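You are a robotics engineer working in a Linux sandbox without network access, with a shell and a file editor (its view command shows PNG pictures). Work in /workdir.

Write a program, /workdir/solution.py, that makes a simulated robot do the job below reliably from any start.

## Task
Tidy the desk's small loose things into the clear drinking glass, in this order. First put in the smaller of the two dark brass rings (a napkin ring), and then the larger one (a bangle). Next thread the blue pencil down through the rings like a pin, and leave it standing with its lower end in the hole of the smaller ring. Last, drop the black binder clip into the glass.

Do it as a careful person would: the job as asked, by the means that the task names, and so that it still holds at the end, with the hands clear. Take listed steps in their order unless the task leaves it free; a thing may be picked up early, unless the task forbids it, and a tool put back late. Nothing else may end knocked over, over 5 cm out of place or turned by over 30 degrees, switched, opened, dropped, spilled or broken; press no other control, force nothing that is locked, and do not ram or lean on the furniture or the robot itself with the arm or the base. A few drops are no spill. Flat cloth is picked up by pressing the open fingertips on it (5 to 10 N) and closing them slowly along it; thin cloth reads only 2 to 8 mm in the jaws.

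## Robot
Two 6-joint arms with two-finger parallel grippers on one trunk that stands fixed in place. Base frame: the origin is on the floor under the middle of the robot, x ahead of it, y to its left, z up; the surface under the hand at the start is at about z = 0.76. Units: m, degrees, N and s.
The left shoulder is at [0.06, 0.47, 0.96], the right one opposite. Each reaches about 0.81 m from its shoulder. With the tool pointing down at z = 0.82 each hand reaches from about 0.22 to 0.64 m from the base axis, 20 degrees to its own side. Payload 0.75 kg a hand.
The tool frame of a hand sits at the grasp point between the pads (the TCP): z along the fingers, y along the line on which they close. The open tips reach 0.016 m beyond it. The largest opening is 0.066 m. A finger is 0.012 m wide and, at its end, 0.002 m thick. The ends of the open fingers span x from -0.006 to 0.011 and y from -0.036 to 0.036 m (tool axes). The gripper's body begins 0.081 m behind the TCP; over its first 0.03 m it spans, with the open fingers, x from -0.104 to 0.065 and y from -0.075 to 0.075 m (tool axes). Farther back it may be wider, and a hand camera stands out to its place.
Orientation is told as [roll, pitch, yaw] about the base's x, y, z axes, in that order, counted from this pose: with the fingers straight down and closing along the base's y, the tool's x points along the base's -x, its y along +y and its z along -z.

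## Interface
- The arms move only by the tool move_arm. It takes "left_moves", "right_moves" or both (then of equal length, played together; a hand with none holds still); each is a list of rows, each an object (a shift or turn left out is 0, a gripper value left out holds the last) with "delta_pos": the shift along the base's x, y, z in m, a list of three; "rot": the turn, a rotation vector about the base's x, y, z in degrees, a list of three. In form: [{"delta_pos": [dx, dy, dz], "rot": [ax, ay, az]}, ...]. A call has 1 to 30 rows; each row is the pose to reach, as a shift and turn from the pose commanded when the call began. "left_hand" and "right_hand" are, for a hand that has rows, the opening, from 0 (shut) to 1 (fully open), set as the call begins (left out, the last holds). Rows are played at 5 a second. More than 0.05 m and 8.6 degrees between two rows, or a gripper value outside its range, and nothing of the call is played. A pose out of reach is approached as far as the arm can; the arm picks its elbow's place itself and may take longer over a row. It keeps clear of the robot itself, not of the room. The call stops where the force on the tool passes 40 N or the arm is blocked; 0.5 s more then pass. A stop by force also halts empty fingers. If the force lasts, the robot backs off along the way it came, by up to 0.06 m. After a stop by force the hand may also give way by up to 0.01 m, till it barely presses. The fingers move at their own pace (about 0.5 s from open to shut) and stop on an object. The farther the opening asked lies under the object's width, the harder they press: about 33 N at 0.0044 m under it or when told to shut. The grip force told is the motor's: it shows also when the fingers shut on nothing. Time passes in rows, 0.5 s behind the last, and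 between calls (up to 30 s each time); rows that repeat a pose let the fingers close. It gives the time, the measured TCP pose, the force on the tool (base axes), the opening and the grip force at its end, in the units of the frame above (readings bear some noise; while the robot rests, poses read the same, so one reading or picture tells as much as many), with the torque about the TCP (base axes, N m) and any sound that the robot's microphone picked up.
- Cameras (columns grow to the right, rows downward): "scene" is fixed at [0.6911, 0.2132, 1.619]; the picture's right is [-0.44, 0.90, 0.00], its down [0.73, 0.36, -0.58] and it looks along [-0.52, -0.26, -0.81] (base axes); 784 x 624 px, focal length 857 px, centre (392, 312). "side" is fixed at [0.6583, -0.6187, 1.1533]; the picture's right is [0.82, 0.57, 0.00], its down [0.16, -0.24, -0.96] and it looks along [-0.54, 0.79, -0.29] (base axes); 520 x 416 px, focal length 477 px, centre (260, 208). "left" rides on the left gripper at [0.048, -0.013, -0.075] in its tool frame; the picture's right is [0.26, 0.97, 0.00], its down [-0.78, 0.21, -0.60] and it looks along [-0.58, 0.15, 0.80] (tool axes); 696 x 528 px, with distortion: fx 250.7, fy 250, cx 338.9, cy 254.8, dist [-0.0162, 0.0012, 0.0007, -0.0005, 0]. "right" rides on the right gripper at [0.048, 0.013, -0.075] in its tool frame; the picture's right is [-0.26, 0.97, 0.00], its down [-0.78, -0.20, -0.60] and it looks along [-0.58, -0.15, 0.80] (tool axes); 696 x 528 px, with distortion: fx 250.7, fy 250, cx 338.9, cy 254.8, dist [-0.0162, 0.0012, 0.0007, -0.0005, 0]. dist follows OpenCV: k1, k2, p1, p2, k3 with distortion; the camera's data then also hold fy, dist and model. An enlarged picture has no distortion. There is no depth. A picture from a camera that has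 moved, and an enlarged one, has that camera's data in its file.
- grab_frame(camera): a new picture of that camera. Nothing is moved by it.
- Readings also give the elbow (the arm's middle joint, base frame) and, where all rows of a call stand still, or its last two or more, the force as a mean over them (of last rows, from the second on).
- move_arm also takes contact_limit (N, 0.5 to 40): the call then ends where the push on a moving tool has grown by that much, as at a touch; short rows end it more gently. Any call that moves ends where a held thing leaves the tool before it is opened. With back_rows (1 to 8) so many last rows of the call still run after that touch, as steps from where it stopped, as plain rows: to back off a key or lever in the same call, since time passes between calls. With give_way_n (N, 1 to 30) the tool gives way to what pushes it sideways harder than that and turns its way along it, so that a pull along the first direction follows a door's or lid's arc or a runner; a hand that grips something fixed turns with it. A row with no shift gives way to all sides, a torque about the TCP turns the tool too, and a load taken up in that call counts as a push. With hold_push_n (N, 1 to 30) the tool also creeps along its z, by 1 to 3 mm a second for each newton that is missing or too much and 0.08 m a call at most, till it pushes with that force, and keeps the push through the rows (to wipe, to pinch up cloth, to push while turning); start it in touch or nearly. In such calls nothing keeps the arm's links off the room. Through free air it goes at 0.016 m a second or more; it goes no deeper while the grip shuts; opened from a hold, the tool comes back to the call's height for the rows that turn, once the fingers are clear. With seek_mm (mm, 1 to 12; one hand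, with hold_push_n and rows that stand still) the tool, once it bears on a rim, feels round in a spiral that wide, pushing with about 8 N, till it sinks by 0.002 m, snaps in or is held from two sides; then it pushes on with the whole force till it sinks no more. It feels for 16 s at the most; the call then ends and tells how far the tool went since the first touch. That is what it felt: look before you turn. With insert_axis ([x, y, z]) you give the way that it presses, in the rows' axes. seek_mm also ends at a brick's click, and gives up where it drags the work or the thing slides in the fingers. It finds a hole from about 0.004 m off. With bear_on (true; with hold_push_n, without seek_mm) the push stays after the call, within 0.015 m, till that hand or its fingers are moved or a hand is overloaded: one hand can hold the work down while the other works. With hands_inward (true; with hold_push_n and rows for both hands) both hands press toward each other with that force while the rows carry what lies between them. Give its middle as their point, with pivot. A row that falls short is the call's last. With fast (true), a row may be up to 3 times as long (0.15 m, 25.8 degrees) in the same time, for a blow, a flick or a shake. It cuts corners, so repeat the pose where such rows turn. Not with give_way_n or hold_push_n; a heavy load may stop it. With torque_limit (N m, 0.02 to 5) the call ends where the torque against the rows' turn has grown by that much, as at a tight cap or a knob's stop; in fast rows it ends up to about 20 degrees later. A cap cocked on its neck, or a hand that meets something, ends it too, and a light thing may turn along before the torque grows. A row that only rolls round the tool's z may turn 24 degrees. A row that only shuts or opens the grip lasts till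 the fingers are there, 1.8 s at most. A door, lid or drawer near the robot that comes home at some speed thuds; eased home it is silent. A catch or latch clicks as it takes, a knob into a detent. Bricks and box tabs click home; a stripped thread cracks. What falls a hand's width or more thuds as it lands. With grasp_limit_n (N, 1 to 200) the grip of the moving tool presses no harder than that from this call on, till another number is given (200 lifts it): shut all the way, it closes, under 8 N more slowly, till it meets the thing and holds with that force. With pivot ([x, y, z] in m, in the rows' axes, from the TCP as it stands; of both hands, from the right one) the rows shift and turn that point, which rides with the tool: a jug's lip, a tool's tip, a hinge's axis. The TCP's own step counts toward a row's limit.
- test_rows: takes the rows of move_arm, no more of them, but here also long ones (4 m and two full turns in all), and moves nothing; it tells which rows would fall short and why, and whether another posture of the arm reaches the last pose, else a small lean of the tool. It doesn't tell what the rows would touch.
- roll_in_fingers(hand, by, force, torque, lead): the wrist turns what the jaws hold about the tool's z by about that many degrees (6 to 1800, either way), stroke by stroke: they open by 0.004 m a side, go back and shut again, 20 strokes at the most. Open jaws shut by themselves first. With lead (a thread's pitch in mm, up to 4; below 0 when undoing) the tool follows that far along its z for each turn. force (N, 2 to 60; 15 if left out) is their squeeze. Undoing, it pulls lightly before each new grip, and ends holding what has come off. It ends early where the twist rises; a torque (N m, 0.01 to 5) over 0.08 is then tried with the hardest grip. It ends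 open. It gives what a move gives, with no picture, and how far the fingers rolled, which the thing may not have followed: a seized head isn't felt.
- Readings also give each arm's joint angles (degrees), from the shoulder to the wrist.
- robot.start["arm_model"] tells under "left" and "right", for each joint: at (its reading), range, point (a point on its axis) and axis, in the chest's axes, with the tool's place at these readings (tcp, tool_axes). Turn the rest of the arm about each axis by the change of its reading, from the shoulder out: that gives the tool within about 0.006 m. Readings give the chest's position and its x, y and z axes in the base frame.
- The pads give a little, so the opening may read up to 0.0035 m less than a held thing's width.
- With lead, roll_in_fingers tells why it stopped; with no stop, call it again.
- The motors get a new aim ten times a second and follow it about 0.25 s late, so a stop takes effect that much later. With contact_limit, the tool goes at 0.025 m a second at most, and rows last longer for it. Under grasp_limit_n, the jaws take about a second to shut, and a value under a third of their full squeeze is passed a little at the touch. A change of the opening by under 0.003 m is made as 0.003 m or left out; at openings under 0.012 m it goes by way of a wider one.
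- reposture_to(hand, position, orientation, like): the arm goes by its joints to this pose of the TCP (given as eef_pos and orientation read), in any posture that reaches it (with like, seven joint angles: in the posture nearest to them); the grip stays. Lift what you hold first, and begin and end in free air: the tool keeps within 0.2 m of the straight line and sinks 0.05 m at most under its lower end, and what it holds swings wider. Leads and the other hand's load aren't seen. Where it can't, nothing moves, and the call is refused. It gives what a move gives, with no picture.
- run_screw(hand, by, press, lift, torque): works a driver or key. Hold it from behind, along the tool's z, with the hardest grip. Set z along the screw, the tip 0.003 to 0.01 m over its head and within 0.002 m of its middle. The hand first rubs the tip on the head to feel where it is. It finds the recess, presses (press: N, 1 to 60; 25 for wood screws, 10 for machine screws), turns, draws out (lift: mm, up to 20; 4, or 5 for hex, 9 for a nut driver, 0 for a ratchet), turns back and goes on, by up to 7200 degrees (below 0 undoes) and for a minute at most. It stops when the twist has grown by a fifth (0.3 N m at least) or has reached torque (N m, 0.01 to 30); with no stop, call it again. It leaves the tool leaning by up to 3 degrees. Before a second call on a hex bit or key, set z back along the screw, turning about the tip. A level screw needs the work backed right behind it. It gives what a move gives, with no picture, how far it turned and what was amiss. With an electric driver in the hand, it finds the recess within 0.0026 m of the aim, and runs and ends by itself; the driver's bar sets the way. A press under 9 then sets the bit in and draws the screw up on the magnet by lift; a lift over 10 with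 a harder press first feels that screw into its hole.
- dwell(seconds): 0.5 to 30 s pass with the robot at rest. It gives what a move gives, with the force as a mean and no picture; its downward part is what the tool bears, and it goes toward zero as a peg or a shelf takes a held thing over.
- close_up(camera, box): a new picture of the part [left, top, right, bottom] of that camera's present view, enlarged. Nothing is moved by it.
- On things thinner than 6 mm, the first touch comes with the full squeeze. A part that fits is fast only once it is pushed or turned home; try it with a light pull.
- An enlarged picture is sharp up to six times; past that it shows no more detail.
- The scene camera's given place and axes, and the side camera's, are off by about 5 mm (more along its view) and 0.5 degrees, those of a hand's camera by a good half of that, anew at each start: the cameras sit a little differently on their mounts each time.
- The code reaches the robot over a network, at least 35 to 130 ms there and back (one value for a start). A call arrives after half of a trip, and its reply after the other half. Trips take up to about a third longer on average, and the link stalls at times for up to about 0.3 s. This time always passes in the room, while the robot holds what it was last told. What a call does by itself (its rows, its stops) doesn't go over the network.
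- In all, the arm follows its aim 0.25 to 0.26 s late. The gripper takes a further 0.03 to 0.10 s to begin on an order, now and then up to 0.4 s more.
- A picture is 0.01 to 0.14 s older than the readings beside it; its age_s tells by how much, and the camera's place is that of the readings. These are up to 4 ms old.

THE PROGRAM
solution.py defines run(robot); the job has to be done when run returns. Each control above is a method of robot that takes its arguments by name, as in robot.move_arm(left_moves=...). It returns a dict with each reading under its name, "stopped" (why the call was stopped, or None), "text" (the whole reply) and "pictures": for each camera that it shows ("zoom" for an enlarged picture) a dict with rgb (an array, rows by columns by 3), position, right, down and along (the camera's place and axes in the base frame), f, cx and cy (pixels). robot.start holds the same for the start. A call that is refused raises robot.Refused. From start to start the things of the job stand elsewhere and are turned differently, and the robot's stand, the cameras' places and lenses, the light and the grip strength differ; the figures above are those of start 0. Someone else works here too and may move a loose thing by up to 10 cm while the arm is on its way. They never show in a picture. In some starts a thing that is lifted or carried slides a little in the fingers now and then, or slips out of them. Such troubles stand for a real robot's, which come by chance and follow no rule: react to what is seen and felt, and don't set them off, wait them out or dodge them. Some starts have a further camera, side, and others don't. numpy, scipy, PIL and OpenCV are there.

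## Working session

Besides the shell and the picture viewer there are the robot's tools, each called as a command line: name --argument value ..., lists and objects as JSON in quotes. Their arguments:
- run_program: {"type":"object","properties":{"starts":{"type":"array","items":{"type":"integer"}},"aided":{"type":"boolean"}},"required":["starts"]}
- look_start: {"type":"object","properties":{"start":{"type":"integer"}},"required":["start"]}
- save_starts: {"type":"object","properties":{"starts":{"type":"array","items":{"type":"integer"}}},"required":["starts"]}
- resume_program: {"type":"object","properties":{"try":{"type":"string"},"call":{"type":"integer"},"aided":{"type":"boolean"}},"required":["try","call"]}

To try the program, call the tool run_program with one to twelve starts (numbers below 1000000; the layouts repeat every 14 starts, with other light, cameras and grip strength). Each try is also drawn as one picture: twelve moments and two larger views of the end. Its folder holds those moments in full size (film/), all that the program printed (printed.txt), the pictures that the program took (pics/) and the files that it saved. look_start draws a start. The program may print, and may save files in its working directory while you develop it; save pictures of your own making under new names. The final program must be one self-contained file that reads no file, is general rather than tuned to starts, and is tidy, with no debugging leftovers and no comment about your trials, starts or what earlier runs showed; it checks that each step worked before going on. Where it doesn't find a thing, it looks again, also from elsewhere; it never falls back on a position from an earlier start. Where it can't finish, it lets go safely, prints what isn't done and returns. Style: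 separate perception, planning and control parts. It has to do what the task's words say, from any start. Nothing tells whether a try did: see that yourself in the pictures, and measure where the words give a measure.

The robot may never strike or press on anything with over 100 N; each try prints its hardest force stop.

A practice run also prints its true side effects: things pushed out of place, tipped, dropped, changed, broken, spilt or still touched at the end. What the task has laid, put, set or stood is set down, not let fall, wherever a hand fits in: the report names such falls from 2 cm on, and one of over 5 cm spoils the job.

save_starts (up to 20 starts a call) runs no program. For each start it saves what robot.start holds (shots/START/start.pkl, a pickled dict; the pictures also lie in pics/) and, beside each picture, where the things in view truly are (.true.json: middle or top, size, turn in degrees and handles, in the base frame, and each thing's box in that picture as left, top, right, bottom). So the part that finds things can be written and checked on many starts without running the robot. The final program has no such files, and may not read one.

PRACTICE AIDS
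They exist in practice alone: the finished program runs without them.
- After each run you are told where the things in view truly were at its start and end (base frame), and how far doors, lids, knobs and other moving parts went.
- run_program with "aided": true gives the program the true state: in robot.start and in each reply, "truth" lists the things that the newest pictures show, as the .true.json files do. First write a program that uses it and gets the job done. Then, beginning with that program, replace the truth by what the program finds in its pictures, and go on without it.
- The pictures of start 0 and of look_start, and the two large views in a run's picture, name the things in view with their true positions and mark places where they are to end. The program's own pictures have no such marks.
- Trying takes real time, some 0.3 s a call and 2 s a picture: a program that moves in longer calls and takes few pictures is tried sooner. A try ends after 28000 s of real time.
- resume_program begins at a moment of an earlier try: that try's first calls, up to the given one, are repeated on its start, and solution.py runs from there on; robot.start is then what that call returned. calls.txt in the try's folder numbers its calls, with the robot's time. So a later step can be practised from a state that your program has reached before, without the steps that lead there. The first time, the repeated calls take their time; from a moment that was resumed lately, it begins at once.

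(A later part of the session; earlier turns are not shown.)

```bash
cd /workdir; md5sum solution.py bak/solution_run047.py; diff -r src bak/src_run047; wc -l src/*.py
```

```text
68517506fac5dcc823a6aab4494a4b93  solution.py
68517506fac5dcc823a6aab4494a4b93  bak/solution_run047.py
diff -r src/25_room.py bak/src_run047/25_room.py
161c161
<     The desk, and what stands tall on it, is trusted to reach no nearer to the robot than the nearest thing.
---
>     The desk is trusted to reach no nearer to the robot than the nearest thing on it.
180d179
<         filled &= (cells[..., 2] < self.PAPER_TOP) | (cells[..., 0] > self.front)
diff -r src/30_plan.py bak/src_run047/30_plan.py
108c108
<         return np.hypot((self.round + 90) % 180 - 90, 2.5 * self.roll) * (self.kind == CLIP)
---
>         return np.hypot((self.round + 90) % 180 - 90, 1.5 * self.roll) * (self.kind == CLIP)
175c175
<     RELAY_COST, HANDLES_COST = 6.0, 1.0
---
>     RELAY_COST, HANDLES_COST = 6.0, 2.0
199c199
<         the gripper's body leaves to the glass and the clutter on top of that.
---
>         the gripper's body leaves to the glass on top of that.
210c210
<         loose[:, :len(GRIPPER_BODY)] = np.minimum(loose, glass)[:, :len(GRIPPER_BODY)] - berth
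---
>         loose[:, :len(GRIPPER_BODY)] = np.minimum(loose, glass - berth)[:, :len(GRIPPER_BODY)]
   243 src/00_base.py
   176 src/10_camera.py
   401 src/20_things.py
   277 src/25_room.py
    89 src/27_watch.py
   491 src/30_plan.py
   167 src/40_control.py
   275 src/45_hands.py
   188 src/50_job.py
  2307 total
```

```bash
cd /workdir; cat src/30_plan.py
```

```text
# ======================================================================================
# Planning
# ======================================================================================

HANDLES = "clip's handles"

# The jaws' opening on the way to a thing, as they hold it, and as they let it go in the glass.
FREE_GAP = {RING: 0.032, BANGLE: 0.036, PENCIL: 0.028, CLIP: 0.05, HANDLES: 0.028}
HELD_GAP = {RING: 0.012, BANGLE: 0.012, PENCIL: 0.007, CLIP: 0.031, HANDLES: 0.013}
DROP_GAP = {RING: 0.0175, BANGLE: 0.036, PENCIL: 0.028, CLIP: 0.039}

HIGH_LOOK, LOW_LOOK = 0.11, 0.05
SKIM = 0.0012
PENCIL_RETREAT, PENCIL_DRAW = 0.08, 0.115
YAWS = np.arange(0.0, 360.0, 10.0)

GRIPPER_BODY = np.vstack([
    grid([-0.02, 0.02], np.linspace(-0.075, 0.075, 11), [-0.072]),
    grid([-0.04, 0.0, 0.04], np.linspace(-0.075, 0.075, 7), [-0.098]),
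    grid([0.045, 0.068], np.linspace(-0.035, 0.035, 5), [-0.068, -0.1]),
    [[x, y, z] for y in (-0.03, -0.01, 0.01, 0.03)
     for x, z in ((-0.065, -0.088), (-0.085, -0.095), (-0.106, -0.103), (-0.1, -0.15), (-0.06, -0.15))],
    *[circle(0.035, 8) - back * UP for back in (0.13, 0.17, 0.21)]])


def gripper_points(gap, load=None):
    """Points of the gripper in tool axes: first its body, then its fingers, then what they hold."""
    back = np.r_[np.arange(0, 0.06, 0.005), 0.07, 0.08]
    fingers = [finger_edge(back, gap, x, y) for x in (-1, 0, 1) for y in (-1, 1)]
    return np.vstack([GRIPPER_BODY, *fingers, *(load.spine()[:1] if load else ())])


def in_room(points, pos, axes):
    """Points given in tool axes, in the room for one pose or many."""
    return pos[..., None, :] + points @ np.swapaxes(axes, -1, -2)


def arm_points(kin, pos, axes, gap):
    """Points on the gripper and the forearm, in the room for one pose or many."""
    elbow, wrist = kin.chain(kin.joints(pos, axes))[:2]
    fore = np.linspace(wrist, elbow, 12, axis=-2)
    sleeve = [fore + offset for offset in 0.03 * np.vstack([np.eye(3), -np.eye(3)])]
    return np.concatenate([in_room(gripper_points(gap), pos, axes), *sleeve], axis=-2)


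def shaded(points, eye, marks):
    """For some sets of points: the share of some marks that each hides from an eye."""
    rays, lengths = unit(marks - eye), np.linalg.norm(marks - eye, axis=-1)
    along = (points - eye) @ rays.T
    aside = ((points - eye) ** 2).sum(axis=-1, keepdims=True) - along ** 2
    return ((aside < 0.014 ** 2) & (along < lengths)).any(axis=-2).mean(axis=-1)


def strain(kin, pos, axes):
    """How near some poses are to the end of an arm's reach, its joints' stops and a straight wrist."""
    q, stretch = kin.joints(pos, axes), kin.stretch(pos, axes)
    spare = np.minimum(q - kin.limits[:, 0], kin.limits[:, 1] - q)
    shoulder, rolls = spare[..., 1], spare[..., [0, 3, 4, 5]].min(axis=-1)
    excesses = (stretch - 0.92) / 0.025, (8 - shoulder) / 4, (30 - rolls) / 15, (40 - q[..., 4]) / 12
    cost = sum(np.maximum(excess, 0) ** 2 for excess in excesses)
    return np.where((stretch < 0.98) & (shoulder > 2) & (rolls > 6) & (q[..., 4] > 20), cost, np.inf)


def in_rows(kin, path):
    """Thin out a fine path of joint angles to steps that one row of a move can take."""
    pos, axes = kin.pose(path)
    turns = Rotation.from_matrix(axes[1:] @ np.swapaxes(axes[:-1], 1, 2)).magnitude()
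    steps = np.maximum(np.linalg.norm(np.diff(pos, axis=0), axis=1) / 0.025, np.degrees(turns) / 5)
    run = np.r_[0, np.cumsum(steps + 1e-6)]
    marks = np.linspace(0, run[-1], int(run[-1]) + 2)[1:]
    return np.column_stack([np.interp(marks, run, joint) for joint in path.T])


@dataclass
class Grip:
    """A way to take a thing off the desk, with the fingertips skimming the desk.

    Pitch and roll are the tool's. The thing's point lies so many degrees round from the tool's yaw,
    and the fingers take it so far back from that point. Rings are taken by their wall,
    and the clip by its body or, where there is no room for that, by its handles.
    """
    kind: str
    pitch: float
    round: float = 0.0
    back: float = 0.0
    roll: float = 0.0

    @property
    def part(self):
        """What the jaws shut on."""
        return HANDLES if self.back < 0 else self.kind

    def axes(self, yaw):
        return axis_turn(2, yaw) @ axis_turn(0, self.roll) @ tool_axes(0, self.pitch)

    def hold(self):
        """The thing in tool axes."""
        ahead, up = np.array([heading(self.round), UP]) @ self.axes(0)
        corner = abs(up[:2]) @ [0.0058, FREE_GAP[self.part] / 2]
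        over_tip = (REST_Z[self.kind] - DESK_Z - SKIM - corner) / -up[2]
        return Thing(self.kind, TIP - over_tip * UP + self.back * ahead, up if self.kind in RADIUS else ahead)

    @property
    def askew(self):
        """How far the jaws have to turn the clip as they shut."""
        return np.hypot((self.round + 90) % 180 - 90, 2.5 * self.roll) * (self.kind == CLIP)

    @property
    def serves(self):
        """Whether a thing held so can go into the glass, and not just to another place on the desk."""
        return not self.askew and self.part != HANDLES and (self.kind != PENCIL or self.back >= 0.1)

    def pose(self, point, yaw):
        axes = self.axes(yaw)
        return point - axes @ self.hold().point, axes

    def yaw_for(self, thing, otherwise):
        return otherwise if self.kind in RADIUS else azimuth_of(thing.way) - self.round

    def clip_points(self):
        """Points on a held clip's surface, in tool axes."""
        body = np.vstack([CLIP_BODY * [1, share, 1] for share in (1, 0.6, 0.2)])
        wire = np.column_stack([CLIP_WIRE, np.full(len(CLIP_WIRE), -0.002)])
        wire = np.vstack([wire, (wire[1:] + wire[:-1]) / 2])
        return self.hold().point + np.vstack([body, wire]) @ axis_turn(2, self.round).T @ self.axes(0)


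LEANS = [-38, -30, -20, -10, 0, 10, 20, 30, 38]
CLIP_ROUNDS = [-22, 0, 22, 158, 180, 202]
GRIPS = {
    RING: [Grip(RING, *row) for row in grid(LEANS, [-90, 90], [0.019])],
    BANGLE: [Grip(BANGLE, *row) for row in grid(LEANS, [-90, 90], [0.029])],
    PENCIL: [Grip(PENCIL, *row) for row in grid(LEANS, [0, 180], [0.035, 0.07, 0.1, 0.12, 0.14])],
    CLIP: [Grip(CLIP, *row) for row in grid(LEANS, CLIP_ROUNDS, [0.001], [-11, 0, 11])]
    + [Grip(CLIP, *row) for row in grid(LEANS, CLIP_ROUNDS, [-0.029])],
}


@dataclass
class Pose:
    """A pose of a hand, and what it costs in effort and risk.

    One in the glass is reached by way of stations, from which the hand looks, and then of some inward places.
    """
    pos: np.ndarray = None
    axes: np.ndarray = None
    cost: float = np.inf
    stations: list = field(default_factory=list)
    inward: np.ndarray = field(default_factory=lambda: np.zeros((0, 3)))

    def shifted(self, shift):
        return Pose(self.pos + shift, self.axes, self.cost, [pose.shifted(shift) for pose in self.stations],
                    self.inward + shift)


@dataclass
class Pick:
    """Which arm takes a thing and how; and where it sets it down, if it can't bring it into the glass that way."""
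    arm: object = None
    grip: Grip = None
    yaw: float = 0.0
    cost: float = np.inf
    relay: Pose = None


def cheapest(options):
    return min(options, key=lambda option: option.cost)


class Planner:
    """Chooses grips, poses and ways for the arms."""

    RELAY_COST, HANDLES_COST = 6.0, 1.0
    SWAY, BERTH = 0.07, 0.011

    def __init__(self, rig, room, eyes):
        self.rig, self.room, self.eyes = rig, room, eyes
        self.scene_eye = eyes.sight("scene").position
        self.failed = []
        self.relief = self.line = None

    def review(self):
        """Work out anew what follows from the way the things lie in the glass."""
        self.relief = self.room.relief()
        self.line = self.pencil_line() if {RING, BANGLE} <= self.room.inside else None

    def other_arm(self, arm, also=()):
        """A tree of points on the other arm, as it stands and at some further poses of its hand."""
        other = self.rig.other(arm)
        poses = [(other.pos, other.axes), *also]
        return cKDTree(np.vstack([arm_points(other.kin, *pose, other.gap) for pose in poses]))

    def room_for(self, arm, pos, axes, points, skip=None, hollow=False, wary=False, berth=0.0, also=()):
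        """For some poses: the room that is left to what must not be touched, and to what had better not be.

        A wary hand keeps clear of the pencil in the glass whichever way that leans. The berth is what
        the gripper's body leaves to the glass and the clutter on top of that.
        """
        placed = in_room(points, pos, axes)
        body = placed[:, :len(GRIPPER_BODY)]
        fore = np.linspace(*arm.kin.chain(arm.kin.joints(pos, axes))[:2], 6, axis=1)
        other = self.other_arm(arm, also)
        glass = self.room.from_sweep(placed) if wary else self.room.from_glass(placed, hollow, skip)
        firm = [glass, self.room.from_stand(placed), body[..., 2] - DESK_Z - 0.004,
                other.query(placed[:, ::3], distance_upper_bound=0.08)[0] - 0.025,
                self.room.from_glass(fore) - 0.04, other.query(fore, distance_upper_bound=0.12)[0] - 0.065]
        loose = self.room.from_clutter(placed, skip)
        loose[:, :len(GRIPPER_BODY)] = np.minimum(loose, glass)[:, :len(GRIPPER_BODY)] - berth
        loose -= self.SWAY * np.linalg.norm(points - TIP, axis=1)
        return np.min([gaps.min(axis=1) for gaps in firm], axis=0), loose.min(axis=1)

    def cost(self, arm, pos, axes, gap, base=0.0, margin=0.005, load=None, **how):
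        """The cost of some poses on top of a base; it is infinite for those that can't be taken."""
        cost = base + strain(arm.kin, pos, axes)
        free = np.isfinite(cost)
        if free.any():
            firm, loose = self.room_for(arm, pos[free], axes[free], gripper_points(gap, load), **how)
            cost[free] += np.where(firm > 0, 10 * np.exp(-np.abs(firm) / margin), np.inf)
            cost[free] += 6 * np.exp(-np.maximum(loose, -0.02) / 0.008)
        return cost

    # ---- Taking things off the desk

    def desk_cost(self, arm, grip, points, yaws):
        """The cost of having the fingers on the desk at a thing, and of looking at it on the way there."""
        pos, axes = grip.pose(points, yaws)
        gap = FREE_GAP[grip.part]
        tips = in_room(TIP + np.array([[0, -gap / 2, 0], [0, gap / 2, 0]]), pos, axes)
        over_edge = np.clip((self.room.front + 0.012 - tips[..., 0].min(axis=-1)) / 0.012, 0, 1)
        grazing = max(grip.pitch - 15, 0) / 15
        base = (grip.pitch / 35) ** 2 + (grip.askew / 15) ** 2 + grazing ** 2 + 2 * over_edge
        base = base + self.HANDLES_COST * (grip.part == HANDLES)
        cost = self.cost(arm, pos, axes, gap, base, skip=grip.kind, berth=self.BERTH)
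        barred = np.where(np.isfinite(cost), 0, np.inf)
        for back in (LOW_LOOK, HIGH_LOOK):
            lookout = arm.kin.within_reach(pos - back * axes[..., 2], axes)
            cost = np.maximum(cost, self.cost(arm, lookout, axes, gap, barred, skip=grip.kind, berth=self.BERTH))
        return cost

    def pick(self, kind):
        """The best way to take a thing to the glass, or else to a place from which it can be taken there."""
        thing = self.room.things[kind]
        picks, releases = [], []
        for arm in self.rig.arms.values():
            for grip in GRIPS[kind]:
                yaws = np.atleast_1d(grip.yaw_for(thing, YAWS))
                cost = self.desk_cost(arm, grip, thing.point, yaws)
                for tried in self.failed:
                    if tried.arm is arm and tried.grip.kind == kind:
                        apart = (yaws - tried.yaw + 180) % 360 - 180
                        cost = cost + 3 * np.exp(-(apart / 30) ** 2 - ((grip.pitch - tried.grip.pitch) / 15) ** 2)
                picks.append(Pick(arm, grip, yaws[np.argmin(cost)], cost.min()))
                releases.append(self.release(arm, grip).cost if grip.serves else np.inf)
        direct = cheapest(replace(pick, cost=pick.cost + release) for pick, release in zip(picks, releases))
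        if direct.cost < min(releases) + self.RELAY_COST + 2:
            return direct
        return cheapest([direct, self.relay(kind, picks, releases)])

    def free_places(self, kind):
        """Places on the desk with room for a thing, and how it is turned at each."""
        room = self.room
        rows = grid(np.arange(0.26, 0.6, 0.04), np.arange(-0.24, 0.25, 0.04), [REST_Z[kind]], np.arange(0, 360, 30))
        points, turns = rows[:, :3], rows[:, 3]
        shape = Thing(kind, np.zeros(3), UP if kind in RADIUS else heading(0)).spine()[0]
        spines = in_room(shape, points, axis_turn(2, turns))
        gaps = [room.from_clutter(spines, kind), room.from_glass(spines) - 0.01, spines[..., 0] - room.front,
                *[other.distance(spines) for other in room.lookalikes]]
        free = np.min(gaps, axis=(0, 2)) > 0.025
        return points[free], turns[free]

    def resting_place(self, arm, grip):
        """A pose near by in which to set down what a hand holds."""
        points, turns = self.free_places(grip.kind)
        cost = self.desk_cost(arm, grip, points, turns - grip.round) + np.linalg.norm(points - arm.pos, axis=1) / 0.1
        poses = [Pose(*grip.pose(points[i], turns[i] - grip.round), cost[i]) for i in np.argsort(cost)[:1]]
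        return cheapest([Pose(), *poses])

    def relay(self, kind, picks, releases):
        """The best pick that only moves a thing to a free place on the desk."""
        points, turns = self.free_places(kind)
        onward = np.full(len(points), np.inf)
        for index in np.argsort(releases)[:10]:
            arm, grip = picks[index].arm, picks[index].grip
            onward = np.minimum(onward, releases[index] + self.desk_cost(arm, grip, points, turns - grip.round))
        if kind in RADIUS:
            onward = np.array([onward[(points == point).all(axis=1)].min() for point in points])
        best = np.argsort(onward)[:120]
        options = [Pick()]
        for pick in sorted(picks, key=lambda pick: pick.cost)[:10 if len(best) else 0]:
            yaws = turns[best] - pick.grip.round
            cost = onward[best] + self.desk_cost(pick.arm, pick.grip, points[best], yaws)
            chosen = np.argmin(cost)
            options.append(replace(pick, cost=pick.cost + cost[chosen] + self.RELAY_COST,
                                   relay=Pose(*pick.grip.pose(points[best][chosen], yaws[chosen]))))
        return cheapest(options)

    # ---- Letting things go in the glass

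    def release(self, arm, grip):
        """The best pose in which to let go of a thing in the glass."""
        ways = {RING: self.ring_releases, BANGLE: self.bangle_releases,
                PENCIL: self.pencil_releases, CLIP: self.clip_releases}
        pos, axes, cost = ways[grip.kind](arm, grip)
        return self.entry(arm, pos[:, None], axes, cost, HELD_GAP[grip.kind], grip.hold())

    def entry(self, arm, inward, axes, cost, gap, load=None):
        """Of some ways into the glass, the one that is best together with its stations."""
        best = np.argsort(cost)[:40]
        inward, axes, cost = inward[best], axes[best], cost[best]
        stations = self.stations(arm, inward[:, 0], axes, load)
        cost = cost + 0.5 * np.max([self.cost(arm, *station, gap, load=load, hollow=True, skip=load and load.kind)
                                    for station in stations], axis=0)
        if len(stations) > 1:
            rim = self.room.things[GLASS].point + circle(RADIUS[GLASS], 48)
            seen = self.eyes.sight(arm.side, gap, load).shows((rim - stations[-1][0][:, None]) @ axes).mean(axis=1)
            cost = cost + (np.maximum(0.5 - seen, 0) / 0.06) ** 2
        best = np.argmin(cost)
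        stations = [Pose(places[best], turns[best]) for places, turns in stations]
        return Pose(inward[best, -1], axes[best], cost[best], stations, inward[best])

    def stations(self, arm, pos, axes, load):
        """The poses on the way to some poses in the glass: two that look down at it, and one right over it."""
        glass = self.room.things[GLASS].point
        centres, radius = load.spine() if load else (TIP[None], 2 * TUBE)

        def over(places, turns, clearance):
            lowest = (centres @ np.swapaxes(turns, 1, 2))[..., 2].min(axis=1) - radius
            return at_height(places, np.maximum(places[:, 2], glass[2] + clearance - lowest))

        if load and load.kind == PENCIL:
            return [(over(pos, axes, 0.055), axes)]
        to_eye = axes @ unit([0.13, 0, -1])
        steep = turn(unit(np.cross(to_eye, UP)) * np.maximum(np.degrees(np.arccos(to_eye[:, 2:])) - 45, 0)) @ axes
        lookouts = [over(glass - steep @ [0.022, 0, back], steep, 0.025) for back in (0.12, 0.08)]
        return [(arm.kin.within_reach(places, steep), steep) for places in lookouts] + [(over(pos, axes, 0.012), axes)]

    def lowered(self, arm, grip, axes, point, base):
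        """Poses that bring a held thing straight down to some points in the glass, and their cost."""
        pos = point - axes @ grip.hold().point
        cost = self.cost(arm, pos, axes, DROP_GAP[grip.kind], base, margin=0.002, skip=grip.kind, hollow=True)
        return pos, axes, cost

    def ring_releases(self, arm, grip):
        """The napkin ring goes in as deep as the fingers fit; it hangs aslant, so that they stand in the middle."""
        yaw, pitch, depth = grid(YAWS, [-10, 0, 10], [0.028, 0.032, 0.036]).T
        axes = turn(17 * heading(yaw + grip.round + 90)) @ tool_axes(yaw, grip.pitch + pitch)
        point = at_height(self.room.things[GLASS].point + 0.003 * heading(yaw + grip.round), RIM_Z - depth)
        return self.lowered(arm, grip, axes, point, (pitch / 8) ** 2 + (0.036 - depth) / 0.002)

    def bangle_releases(self, arm, grip):
        """The bangle is as wide as the glass, and goes in at a slant, so that the outer finger stays over the rim."""
        yaw, askew = grid(YAWS, [-40, -20, 0, 20, 40]).T
        axes = turn(34 * heading(yaw + grip.round + 90 + askew)) @ tool_axes(yaw, grip.pitch)
        return self.lowered(arm, grip, axes, at_height(self.room.things[GLASS].point, RIM_Z - 0.01), (askew / 30) ** 2)

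    def push_line(self, kind):
        """The places through which the shut fingertips push a thing down, and the way to the thing's high side.

        The clip is pushed through the bangle, and the bangle is pushed round by its high side.
        """
        things = self.room.things
        centre = at_height(things[GLASS].point, things[BANGLE].point[2])
        high = -unit(things[BANGLE if kind == BANGLE else PENCIL].way * LEVEL)
        if kind == CLIP:
            clip = things[CLIP].point
            return np.linspace(clip + 0.045 * UP, (at_height(clip, centre[2]) + centre) / 2, 5), high
        slant = angle_between(things[BANGLE].way, UP)
        slants = np.radians(np.linspace(slant + 27, min(slant - 15, 22), 5))[:, None]
        return centre + 0.028 * np.cos(slants) * high + 0.027 * np.sin(slants) * UP, high

    def pushing(self, arm, kind):
        """The best way for a hand to push a thing down: its jaws' line lies level across the thing's slope."""
        tips, high = self.push_line(kind)
        yaw, lean = grid(YAWS, [4, 12, 20]).T
        axes = turn(lean[:, None] * np.cross(high, UP)) @ tool_axes(yaw, 0)
        inward = tips - (axes @ TIP)[:, None]
        base = ((lean - 10) / 10) ** 2 + (heading(yaw + 90) @ high) ** 2
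        cost = self.cost(arm, inward[:, -1], axes, 0.0, base, margin=0.002, skip=BANGLE, hollow=True)
        return self.entry(arm, inward, axes, cost, 0.0)

    def pencil_line(self):
        """The pencil as it is to be let go: in the napkin ring, clear of the bangle, and leaning away from the clip."""
        ring, bangle = self.room.things[RING], self.room.things[BANGLE]
        leans = grid(np.arange(-24, 25, 2), np.arange(-24, 25, 2))
        ways = -tipped(leans)[..., 2]
        shafts = ring.point - np.linspace(0.012, 0.1, 30)[:, None, None] * ways
        spare = self.room.from_glass(shafts, hollow=True, skip=PENCIL).min(axis=0) - 0.004
        crossings = ring.point + ways * ((bangle.point - ring.point) @ bangle.way / (ways @ bangle.way))[:, None]
        spare[np.linalg.norm(crossings - bangle.point, axis=1) > RADIUS[BANGLE]] = -1
        to_clip = unit((self.room.things.get(CLIP, ring).point - ring.point) * LEVEL)
        best = np.argmax(np.minimum(spare, 0.011) - 0.000008 * (leans ** 2).sum(axis=1) + 0.007 * ways @ to_clip)
        return Thing(PENCIL, ring.point, ways[best], spare[best])

    def pencil_holds(self, arm, grip, pencil, gap):
        """Poses that hold a standing pencil from the side, so that the scene camera still sees it; and their cost."""
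        hold = grip.hold()
        axes = aimed(tool_axes(YAWS, grip.pitch + (90 if grip.round else -90)), hold.way, pencil.way)
        pos = pencil.point - axes @ hold.point
        hidden = [shaded(arm_points(arm.kin, pos + rise * UP, axes, HELD_GAP[PENCIL]), self.scene_eye, self.marks())
                  for rise in (0.0, 0.06, 0.13)]
        too_low = np.maximum(DESK_Z + 0.05 - in_room(GRIPPER_BODY, pos, axes)[..., 2].min(axis=1), 0)
        base = 10 * np.mean(hidden, axis=0) + ((grip.back - 0.12) / 0.03) ** 2 + (too_low / 0.015) ** 2
        costs = [self.cost(arm, pos - back * axes[..., 2], axes, gap, base, margin=0.008, skip=PENCIL)
                 for back in (0.0, PENCIL_RETREAT)]
        return pos, axes, np.max(costs, axis=0)

    def pencil_releases(self, arm, grip):
        return self.pencil_holds(arm, grip, self.line, DROP_GAP[PENCIL])

    def retrieval(self):
        """The best way to take the pencil that stands in the glass by its top: the pick, and the pose for it."""
        pencil, options = self.room.things[PENCIL], []
        for arm in self.rig.arms.values():
            for grip in [grip for grip in GRIPS[PENCIL] if grip.back > 0.13]:
                pos, axes, cost = self.pencil_holds(arm, grip, pencil, FULL_GAP)
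                cost = cost + strain(arm.kin, pos - PENCIL_DRAW * pencil.way, axes) + self.release(arm, grip).cost
                best = np.argmin(cost)
                options.append((Pick(arm, grip, cost=cost[best]), Pose(pos[best], axes[best])))
        return min(options, key=lambda option: option[0].cost)

    def clip_releases(self, arm, grip):
        """The clip is dropped with its handles in the bangle's hole, where it falls farthest before it is stopped."""
        glass = self.room.things[GLASS].point
        upright = np.array([grip.pitch - 90, grip.pitch + 90])
        yaw, pitch = grid(YAWS, np.add.outer(upright, np.arange(-60, 61, 10)).ravel()).T
        yaw, pitch = yaw[abs(pitch) < 65], pitch[abs(pitch) < 65]
        axes, shifts = tool_axes(yaw, pitch), grid(np.arange(-4, 5) * 0.003, np.arange(-4, 5) * 0.003, [0])
        points = (grip.clip_points() - grip.hold().point) @ np.swapaxes(axes, 1, 2)
        cells = (points[:, None] + shifts[:, None])[..., 1::-1] / 0.001 + 60
        landings = (lookup(self.relief, cells, RIM_Z) - points[:, None, :, 2:]).max(axis=2)
        handles = CLIP_WIRE[:, 0].max() * axes @ grip.hold().way
        astray = np.maximum(np.linalg.norm((handles[:, None] + shifts)[..., :2], axis=-1) - 0.012, 0)
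        falls = (landings.mean(axis=-1) - 0.824) / 0.008 + (astray / 0.005) ** 2
        best = np.argmin(falls, axis=1)
        index, rise = grid(np.arange(len(best)), [-0.006, 0.002, 0.012]).T
        index = index.astype(int)
        z = np.maximum(RIM_Z + rise, landings[index, best[index]].max(axis=1))
        awkward = (abs(pitch[:, None] - upright).min(axis=1) / 15) ** 2 + 16 * (handles[:, 2] > 0)
        base = (falls.min(axis=1) + awkward)[index] + (z - RIM_Z) / 0.01
        return self.lowered(arm, grip, axes[index], at_height(glass + shifts[best[index]], z), base)

    # ---- Looking and travelling

    def marks(self):
        """Points on the glass's rim and axis, which a camera has to see to tell what goes on there."""
        glass = self.room.things[GLASS]
        return np.vstack([glass.spine()[0][::2], glass.point + np.linspace(-0.075, 0.03, 8)[:, None] * UP])

    def viewpoint(self, arm, unlike, top, also=()):
        """A pose from which a hand's camera sees the glass and some height over it, from a side unlike some eyes'."""
        sight, glass = self.eyes.sight(arm.side), self.room.things[GLASS].point
        over = [glass + circle(0.018, 3) + height * UP for height in np.arange(0.04, top - 0.05, 0.02)]
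        marks = np.vstack([self.marks(), *over])
        azimuth, elevation, distance, lift, aside = grid(np.arange(0, 360, 15), [32, 42, 52], [0.19, 0.23, 0.28, 0.33],
                                                         [14, 28, 42, 52], [-25, 0, 25]).T
        eyes = glass + 0.01 * UP - distance[:, None] * tool_axes(azimuth, 90 - elevation)[..., 2]
        axes = tool_axes(azimuth + aside, 90 - elevation - lift)
        pos = eyes - axes @ sight.position
        missed = 1 - sight.shows((marks - pos[:, None]) @ axes).mean(axis=1)
        base = np.where(missed < 0.4, 25 * missed, np.inf) + (distance - 0.19) / 0.06 + (aside / 35) ** 2
        for eye in unlike:
            base = base + 8 * (heading(azimuth) @ unit((glass - eye) * LEVEL)) ** 2
            base = base + 20 * np.exp(-((pos - eye) ** 2).sum(axis=1) / 0.04 ** 2)
        cost = self.cost(arm, pos, axes, FULL_GAP, base, margin=0.018, wary=True, also=also)
        best, other = np.argsort(cost)[:200], self.other_arm(arm, also).data
        cost = (cost[best] + [15 * shaded(other, eye, marks) for eye in eyes[best]]
                + 15 * shaded(arm_points(arm.kin, pos[best], axes[best], FULL_GAP), self.scene_eye, marks))
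        best = best[np.argmin(cost)]
        return Pose(pos[best], axes[best], cost.min())

    def route(self, arm, pos, axes, gap, load=None, lowest=0.0):
        """Rows of joint angles to a pose: up as far as need be, across by the joints, and down; or None."""
        kin = arm.kin
        points, skip = gripper_points(max(gap, arm.gap), load), load and load.kind
        routes = []
        for height in np.unique(np.maximum([0.0, 0.88, 0.92, 0.96, 1.0, 1.05, 1.1], lowest)):
            rise, sink = (kin.joints(kin.within_reach(at_height(p, np.linspace(p[2], max(p[2], height), 20)), a), a)
                          for p, a in (kin.pose(arm.q), (pos, axes)))
            rise, sink = (np.clip(part, kin.limits[:, 0] + 4, kin.limits[:, 1] - 4) for part in (rise, sink))
            cross = np.linspace(rise[-1], sink[-1], 60)
            at, turned = kin.pose(cross)
            over_desk = in_room(points, at, turned)[..., 2].min(axis=1) - DESK_Z
            spaces = np.min([over_desk, *self.room_for(arm, at, turned, points, skip, wary=skip != PENCIL)], axis=0)
            space = spaces.min() - min(spaces[0] - 0.001, 0)
            routes.append((space, np.vstack([arm.q, rise, cross, sink[::-1]])))
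            if space > (0.035 if load else 0.025):
                break
        space, path = max(routes, key=lambda route: route[0])
        return in_rows(kin, path) if space > 0 else None
```

```bash
cd /workdir/dev; cat t50.py; echo ------; cat t51.py; echo -----; cat rep.py; cat mk.sh mocks.sh; ls /workdir /workdir/runs 2>/dev/null | head -80
```

```text
from t46 import *
for run in sys.argv[1:]:
    r=world(run); jar=clutter(run); g=r.room.things[S.GLASS].point; T=r.room.things; line=f'{int(run.split("start")[1])%14:2d} {run.split("start")[1]:>3}'
    for kind in (S.RING,S.BANGLE,S.PENCIL,S.CLIP):
        if kind==S.BANGLE: T[S.RING]=S.Thing(S.RING,S.at_height(g,0.778)); r.room.inside.add(S.RING)
        if kind==S.PENCIL: T[S.BANGLE]=S.Thing(S.BANGLE,S.at_height(g,0.833),S.unit([0.3,0.3,1])); r.room.inside.add(S.BANGLE)
        if kind==S.CLIP: fill(r)
        r.P.review(); p=r.P.pick(kind); gr=p.grip; j=judge(r,(p.cost,p.arm,gr,p.yaw),jar)
        line+=f' |{p.arm.side[0]}{gr.pitch:3.0f}'+(f' r{gr.round:<3.0f}' if kind in(S.PENCIL,S.CLIP) else '')+(f' b{100*gr.back:<2.0f}' if kind==S.PENCIL else '')+(f' l{gr.roll:<3.0f}'+" H"[int(gr.part==S.HANDLES)] if kind==S.CLIP else '')+f' c{p.cost:<2.0f}{" R"[bool(p.relay)]} j{min(j[1],99):<2.0f} g{min(j[2],99):<2.0f}'
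    print(line,flush=True)
------
from t46 import *
def parts(r,arm,gr,t,yaw):
    pos,axes=gr.pose(t.point,np.array([yaw])); P=S.gripper_points(S.FREE_GAP[gr.part]); out=[]
    for back in(0,0.05,0.11):
        p=arm.kin.within_reach(pos-back*axes[...,2],axes) if back else pos
        pts=S.in_room(P,p,axes)[0]; cl=r.room.from_clutter(pts,gr.kind); k=(cl-0.07*np.linalg.norm(P-S.TIP,axis=1)-0.011*(np.arange(len(P))<len(S.GRIPPER_BODY))).argmin()
        out.append((cl[k]-0.07*np.linalg.norm(P[k]-S.TIP)-0.011*(k<len(S.GRIPPER_BODY)),back,cl[k],pts[k].round(3)))
    o=min(out,key=lambda o:o[0]); return f'strain {S.strain(arm.kin,pos,axes)[0]:.1f} clut {1000*o[2]:.0f} @{o[1]} {o[3]}'
for a in sys.argv[1:]:
    run,kind=a.split(':'); kind={'c':S.CLIP,'p':S.PENCIL}[kind]
    r=world(run); jar=clutter(run); T=r.room.things; t=T[kind]; fill(r); T[kind]=t; r.room.inside.discard(kind)
    print(run,t.point,round(S.azimuth_of(t.way)),'front %.3f'%r.room.front); out=[]
    for arm in r.rig.arms.values():
        for gr in S.GRIPS[kind]:
            yaw=gr.yaw_for(t,0); c=r.P.desk_cost(arm,gr,t.point,np.array([yaw]))[0]
            if np.isfinite(c): out.append((c,arm,gr,yaw))
    out.sort(key=lambda b:b[0])
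    for b in out[:4]+[b for b in out[4:] if b[2].part==S.HANDLES or kind==S.PENCIL and b[2].back<0.08][:3]:
        c,arm,gr,yaw=b; j=judge(r,b,jar)
        print(f'  {arm.side[0]} p{gr.pitch:.0f} r{gr.round:.0f} b{gr.back} l{gr.roll:.0f} cost {c:.1f} jar {j[1]:.0f} glass {j[2]:.0f}',parts(r,arm,gr,t,yaw))
-----
"""offline replay of the pictures of a final-build run"""
import sys,glob,json,cv2,types,numpy as np
src=''.join(open(f).read() for f in sorted(glob.glob(__import__('os').environ.get('SRC','/workdir/src')+'/*.py')))
S=types.ModuleType('S'); sys.modules['S']=S; exec(compile(src,'sol','exec'),S.__dict__)
np.set_printoptions(precision=4,suppress=True,linewidth=170)
def mount(side):
    s=1 if side=='left' else -1
    a=np.radians(15); 
    r=S.unit([0.2588*s,0.9659,0]); al=S.unit([-0.58,0.1554*s,0.80]); al=S.unit(al-(al@r)*r)
    return np.array([0.048,-0.013*s,-0.075]),np.column_stack([r,np.cross(al,r),al])
class Run:
    def __init__(s,run):
        s.d=f'/workdir/runs/{run}/pics/'
        s.files={int(f.split('/')[-1][:3]):f for f in sorted(glob.glob(s.d+'*.png')) if not f.split('/')[-1].startswith('000')}
        e=s.eyes=S.Eyes.__new__(S.Eyes)
        first={c:s.pic(s.d+f'000_{c}.png') for c in ('scene','left','right')}
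        e.gains={c:S.white_balance(p['rgb']) for c,p in first.items()}
        e.mounts={c:np.zeros(3) for c in ('left','right')}; e.errors={c:(np.eye(3),np.zeros(3)) for c in first}
        e.rig=types.SimpleNamespace(arms={c:types.SimpleNamespace(kin=types.SimpleNamespace()) for c in ('left','right')})
        e.first=[s.wrap(c,p) for c,p in first.items()]
        shots=e.first+[s.shot(n) for n in (3,4,5,8,9,10)]
        s.things=e.calibrate(shots); s.shots=shots
    def pic(s,f):
        p=json.load(open(f[:-3]+'json')); p['rgb']=cv2.imread(f)[...,::-1].copy(); return p
    def wrap(s,cam,p,gap=0.066):
        v=S.View(p,s.eyes.gains[cam])
        if cam=='scene': return S.Shot(cam,v,v.position)
        o,R=mount(cam); A=v.axes@R.T
        return S.Shot(cam,v,v.position-A@o,A,gap)
    def shot(s,n,cam=None,gap=0.066):
        f=s.files[n]; p=s.pic(f); c=f.split('_')[-1][:-4]
        if c=='zoom': c='scene' if p['position'][2]>1.3 else cam
        return s.wrap(c,p,gap)
    def view(s,n,cam=None,gap=0.066): return s.eyes.corrected(s.shot(n,cam,gap))
import pickle,os
from scipy.spatial.transform import Rotation
def setq(arm,q):
    r=arm.rig.reading; k=arm.kin; pos,axes=k.chain(q)[2:]
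    a=np.zeros(7); a[k.JOINTS]=np.asarray(q)*k.signs; r[arm.side+'_joint angles']=a; r[arm.side+'_eef_pos']=pos
    r[arm.side+'_orientation']=Rotation.from_matrix(axes@S.TOOL_DOWN).as_euler('xyz',degrees=True)
def world(run):
    cache=f'/tmp/runc_{run}.pkl'
    if os.path.exists(cache): r=pickle.load(open(cache,'rb'))
    else: r=Run(run); pickle.dump(r,open(cache,'wb'))
    n=int(run.split('start')[1]); n=n if os.path.exists(f'/workdir/shots/{n}') else n%14
    st=pickle.load(open(f'/workdir/shots/{n}/start.pkl','rb')); rig=S.Rig(types.SimpleNamespace(start=st))
    for side,a in rig.arms.items():
        a.kin.skew,a.kin.offset=r.eyes.errors[side]; setq(a,a.kin.joints(a.on_own_side(S.Hands.PARK),S.TOOL_DOWN))
    r.eyes.rig=rig; r.rig=rig
    r.room=S.Room([r.eyes.corrected(s) for s in r.shots],dict(r.things)); r.P=S.Planner(rig,r.room,r.eyes)
    return r
def fill(r,lean=(0.02,-0.015)):
    """rings and pencil in the glass"""
    g=r.room.things[S.GLASS].point; T=r.room.things
    T[S.RING]=S.Thing(S.RING,S.at_height(g,0.778)); T[S.BANGLE]=S.Thing(S.BANGLE,S.at_height(g,0.833),S.unit([0.3,0.3,1]))
    w=S.unit([*lean,0]); tip=S.at_height(g+0.012*w,0.772); T[S.PENCIL]=S.Thing(S.PENCIL,tip,S.unit(0.5*w-0.866*S.UP))
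    r.room.inside|={S.RING,S.BANGLE,S.PENCIL}; r.P.review()
#!/bin/sh
cd /workdir; if [ "$1" = final ]; then cat src/*.py > solution.py; else cat src/*.py dev/tail.py > solution.py; fi; python -c "import ast;ast.parse(open('solution.py').read())"; python -m pyflakes solution.py 2>/dev/null | head
#!/bin/sh
cd /workdir
(timeout 560 python dev/mock.py $(seq $1 2 $2) > /tmp/m0.txt 2>&1 & timeout 560 python dev/mock.py $(seq $(($1+1)) 2 $2) > /tmp/m1.txt 2>&1; wait)
cat /tmp/m0.txt /tmp/m1.txt | sort -n > /tmp/m.txt
echo ok $(grep -c ' OK ' /tmp/m.txt) relays $(grep -o '[0-9]R' /tmp/m.txt | wc -l); grep -v ' OK ' /tmp/m.txt | cut -c1-300
/workdir:
bak
dev
mont.py
pics
runs
shots
solution.py
src
start0
tab.py
v

/workdir/runs:
002_start4
003_start4
004_start4
005_start4
006_start4
006_start5
007_start0
008_start0
008_start4
009_start7
010_start4
011_start4
012_start14
012_start15
012_start16
012_start17
012_start18
012_start19
012_start20
013_start1
014_start1
015_start12
016_start12
017_start12
018_start12
019_start12
020_start0
020_start1
021_start0
021_start4
022_start0
022_start4
023_start0
023_start2
023_start3
023_start4
023_start5
023_start6
024_start21
024_start22
024_start23
024_start24
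024_start25
024_start26
025_start27
025_start28
025_start29
025_start30
025_start31
025_start32
025_start33
025_start34
025_start35
025_start36
025_start37
025_start38
026_start39
026_start40
026_start41
026_start42
026_start43
026_start44
027_start40
028_start40
029_start45
029_start46
```

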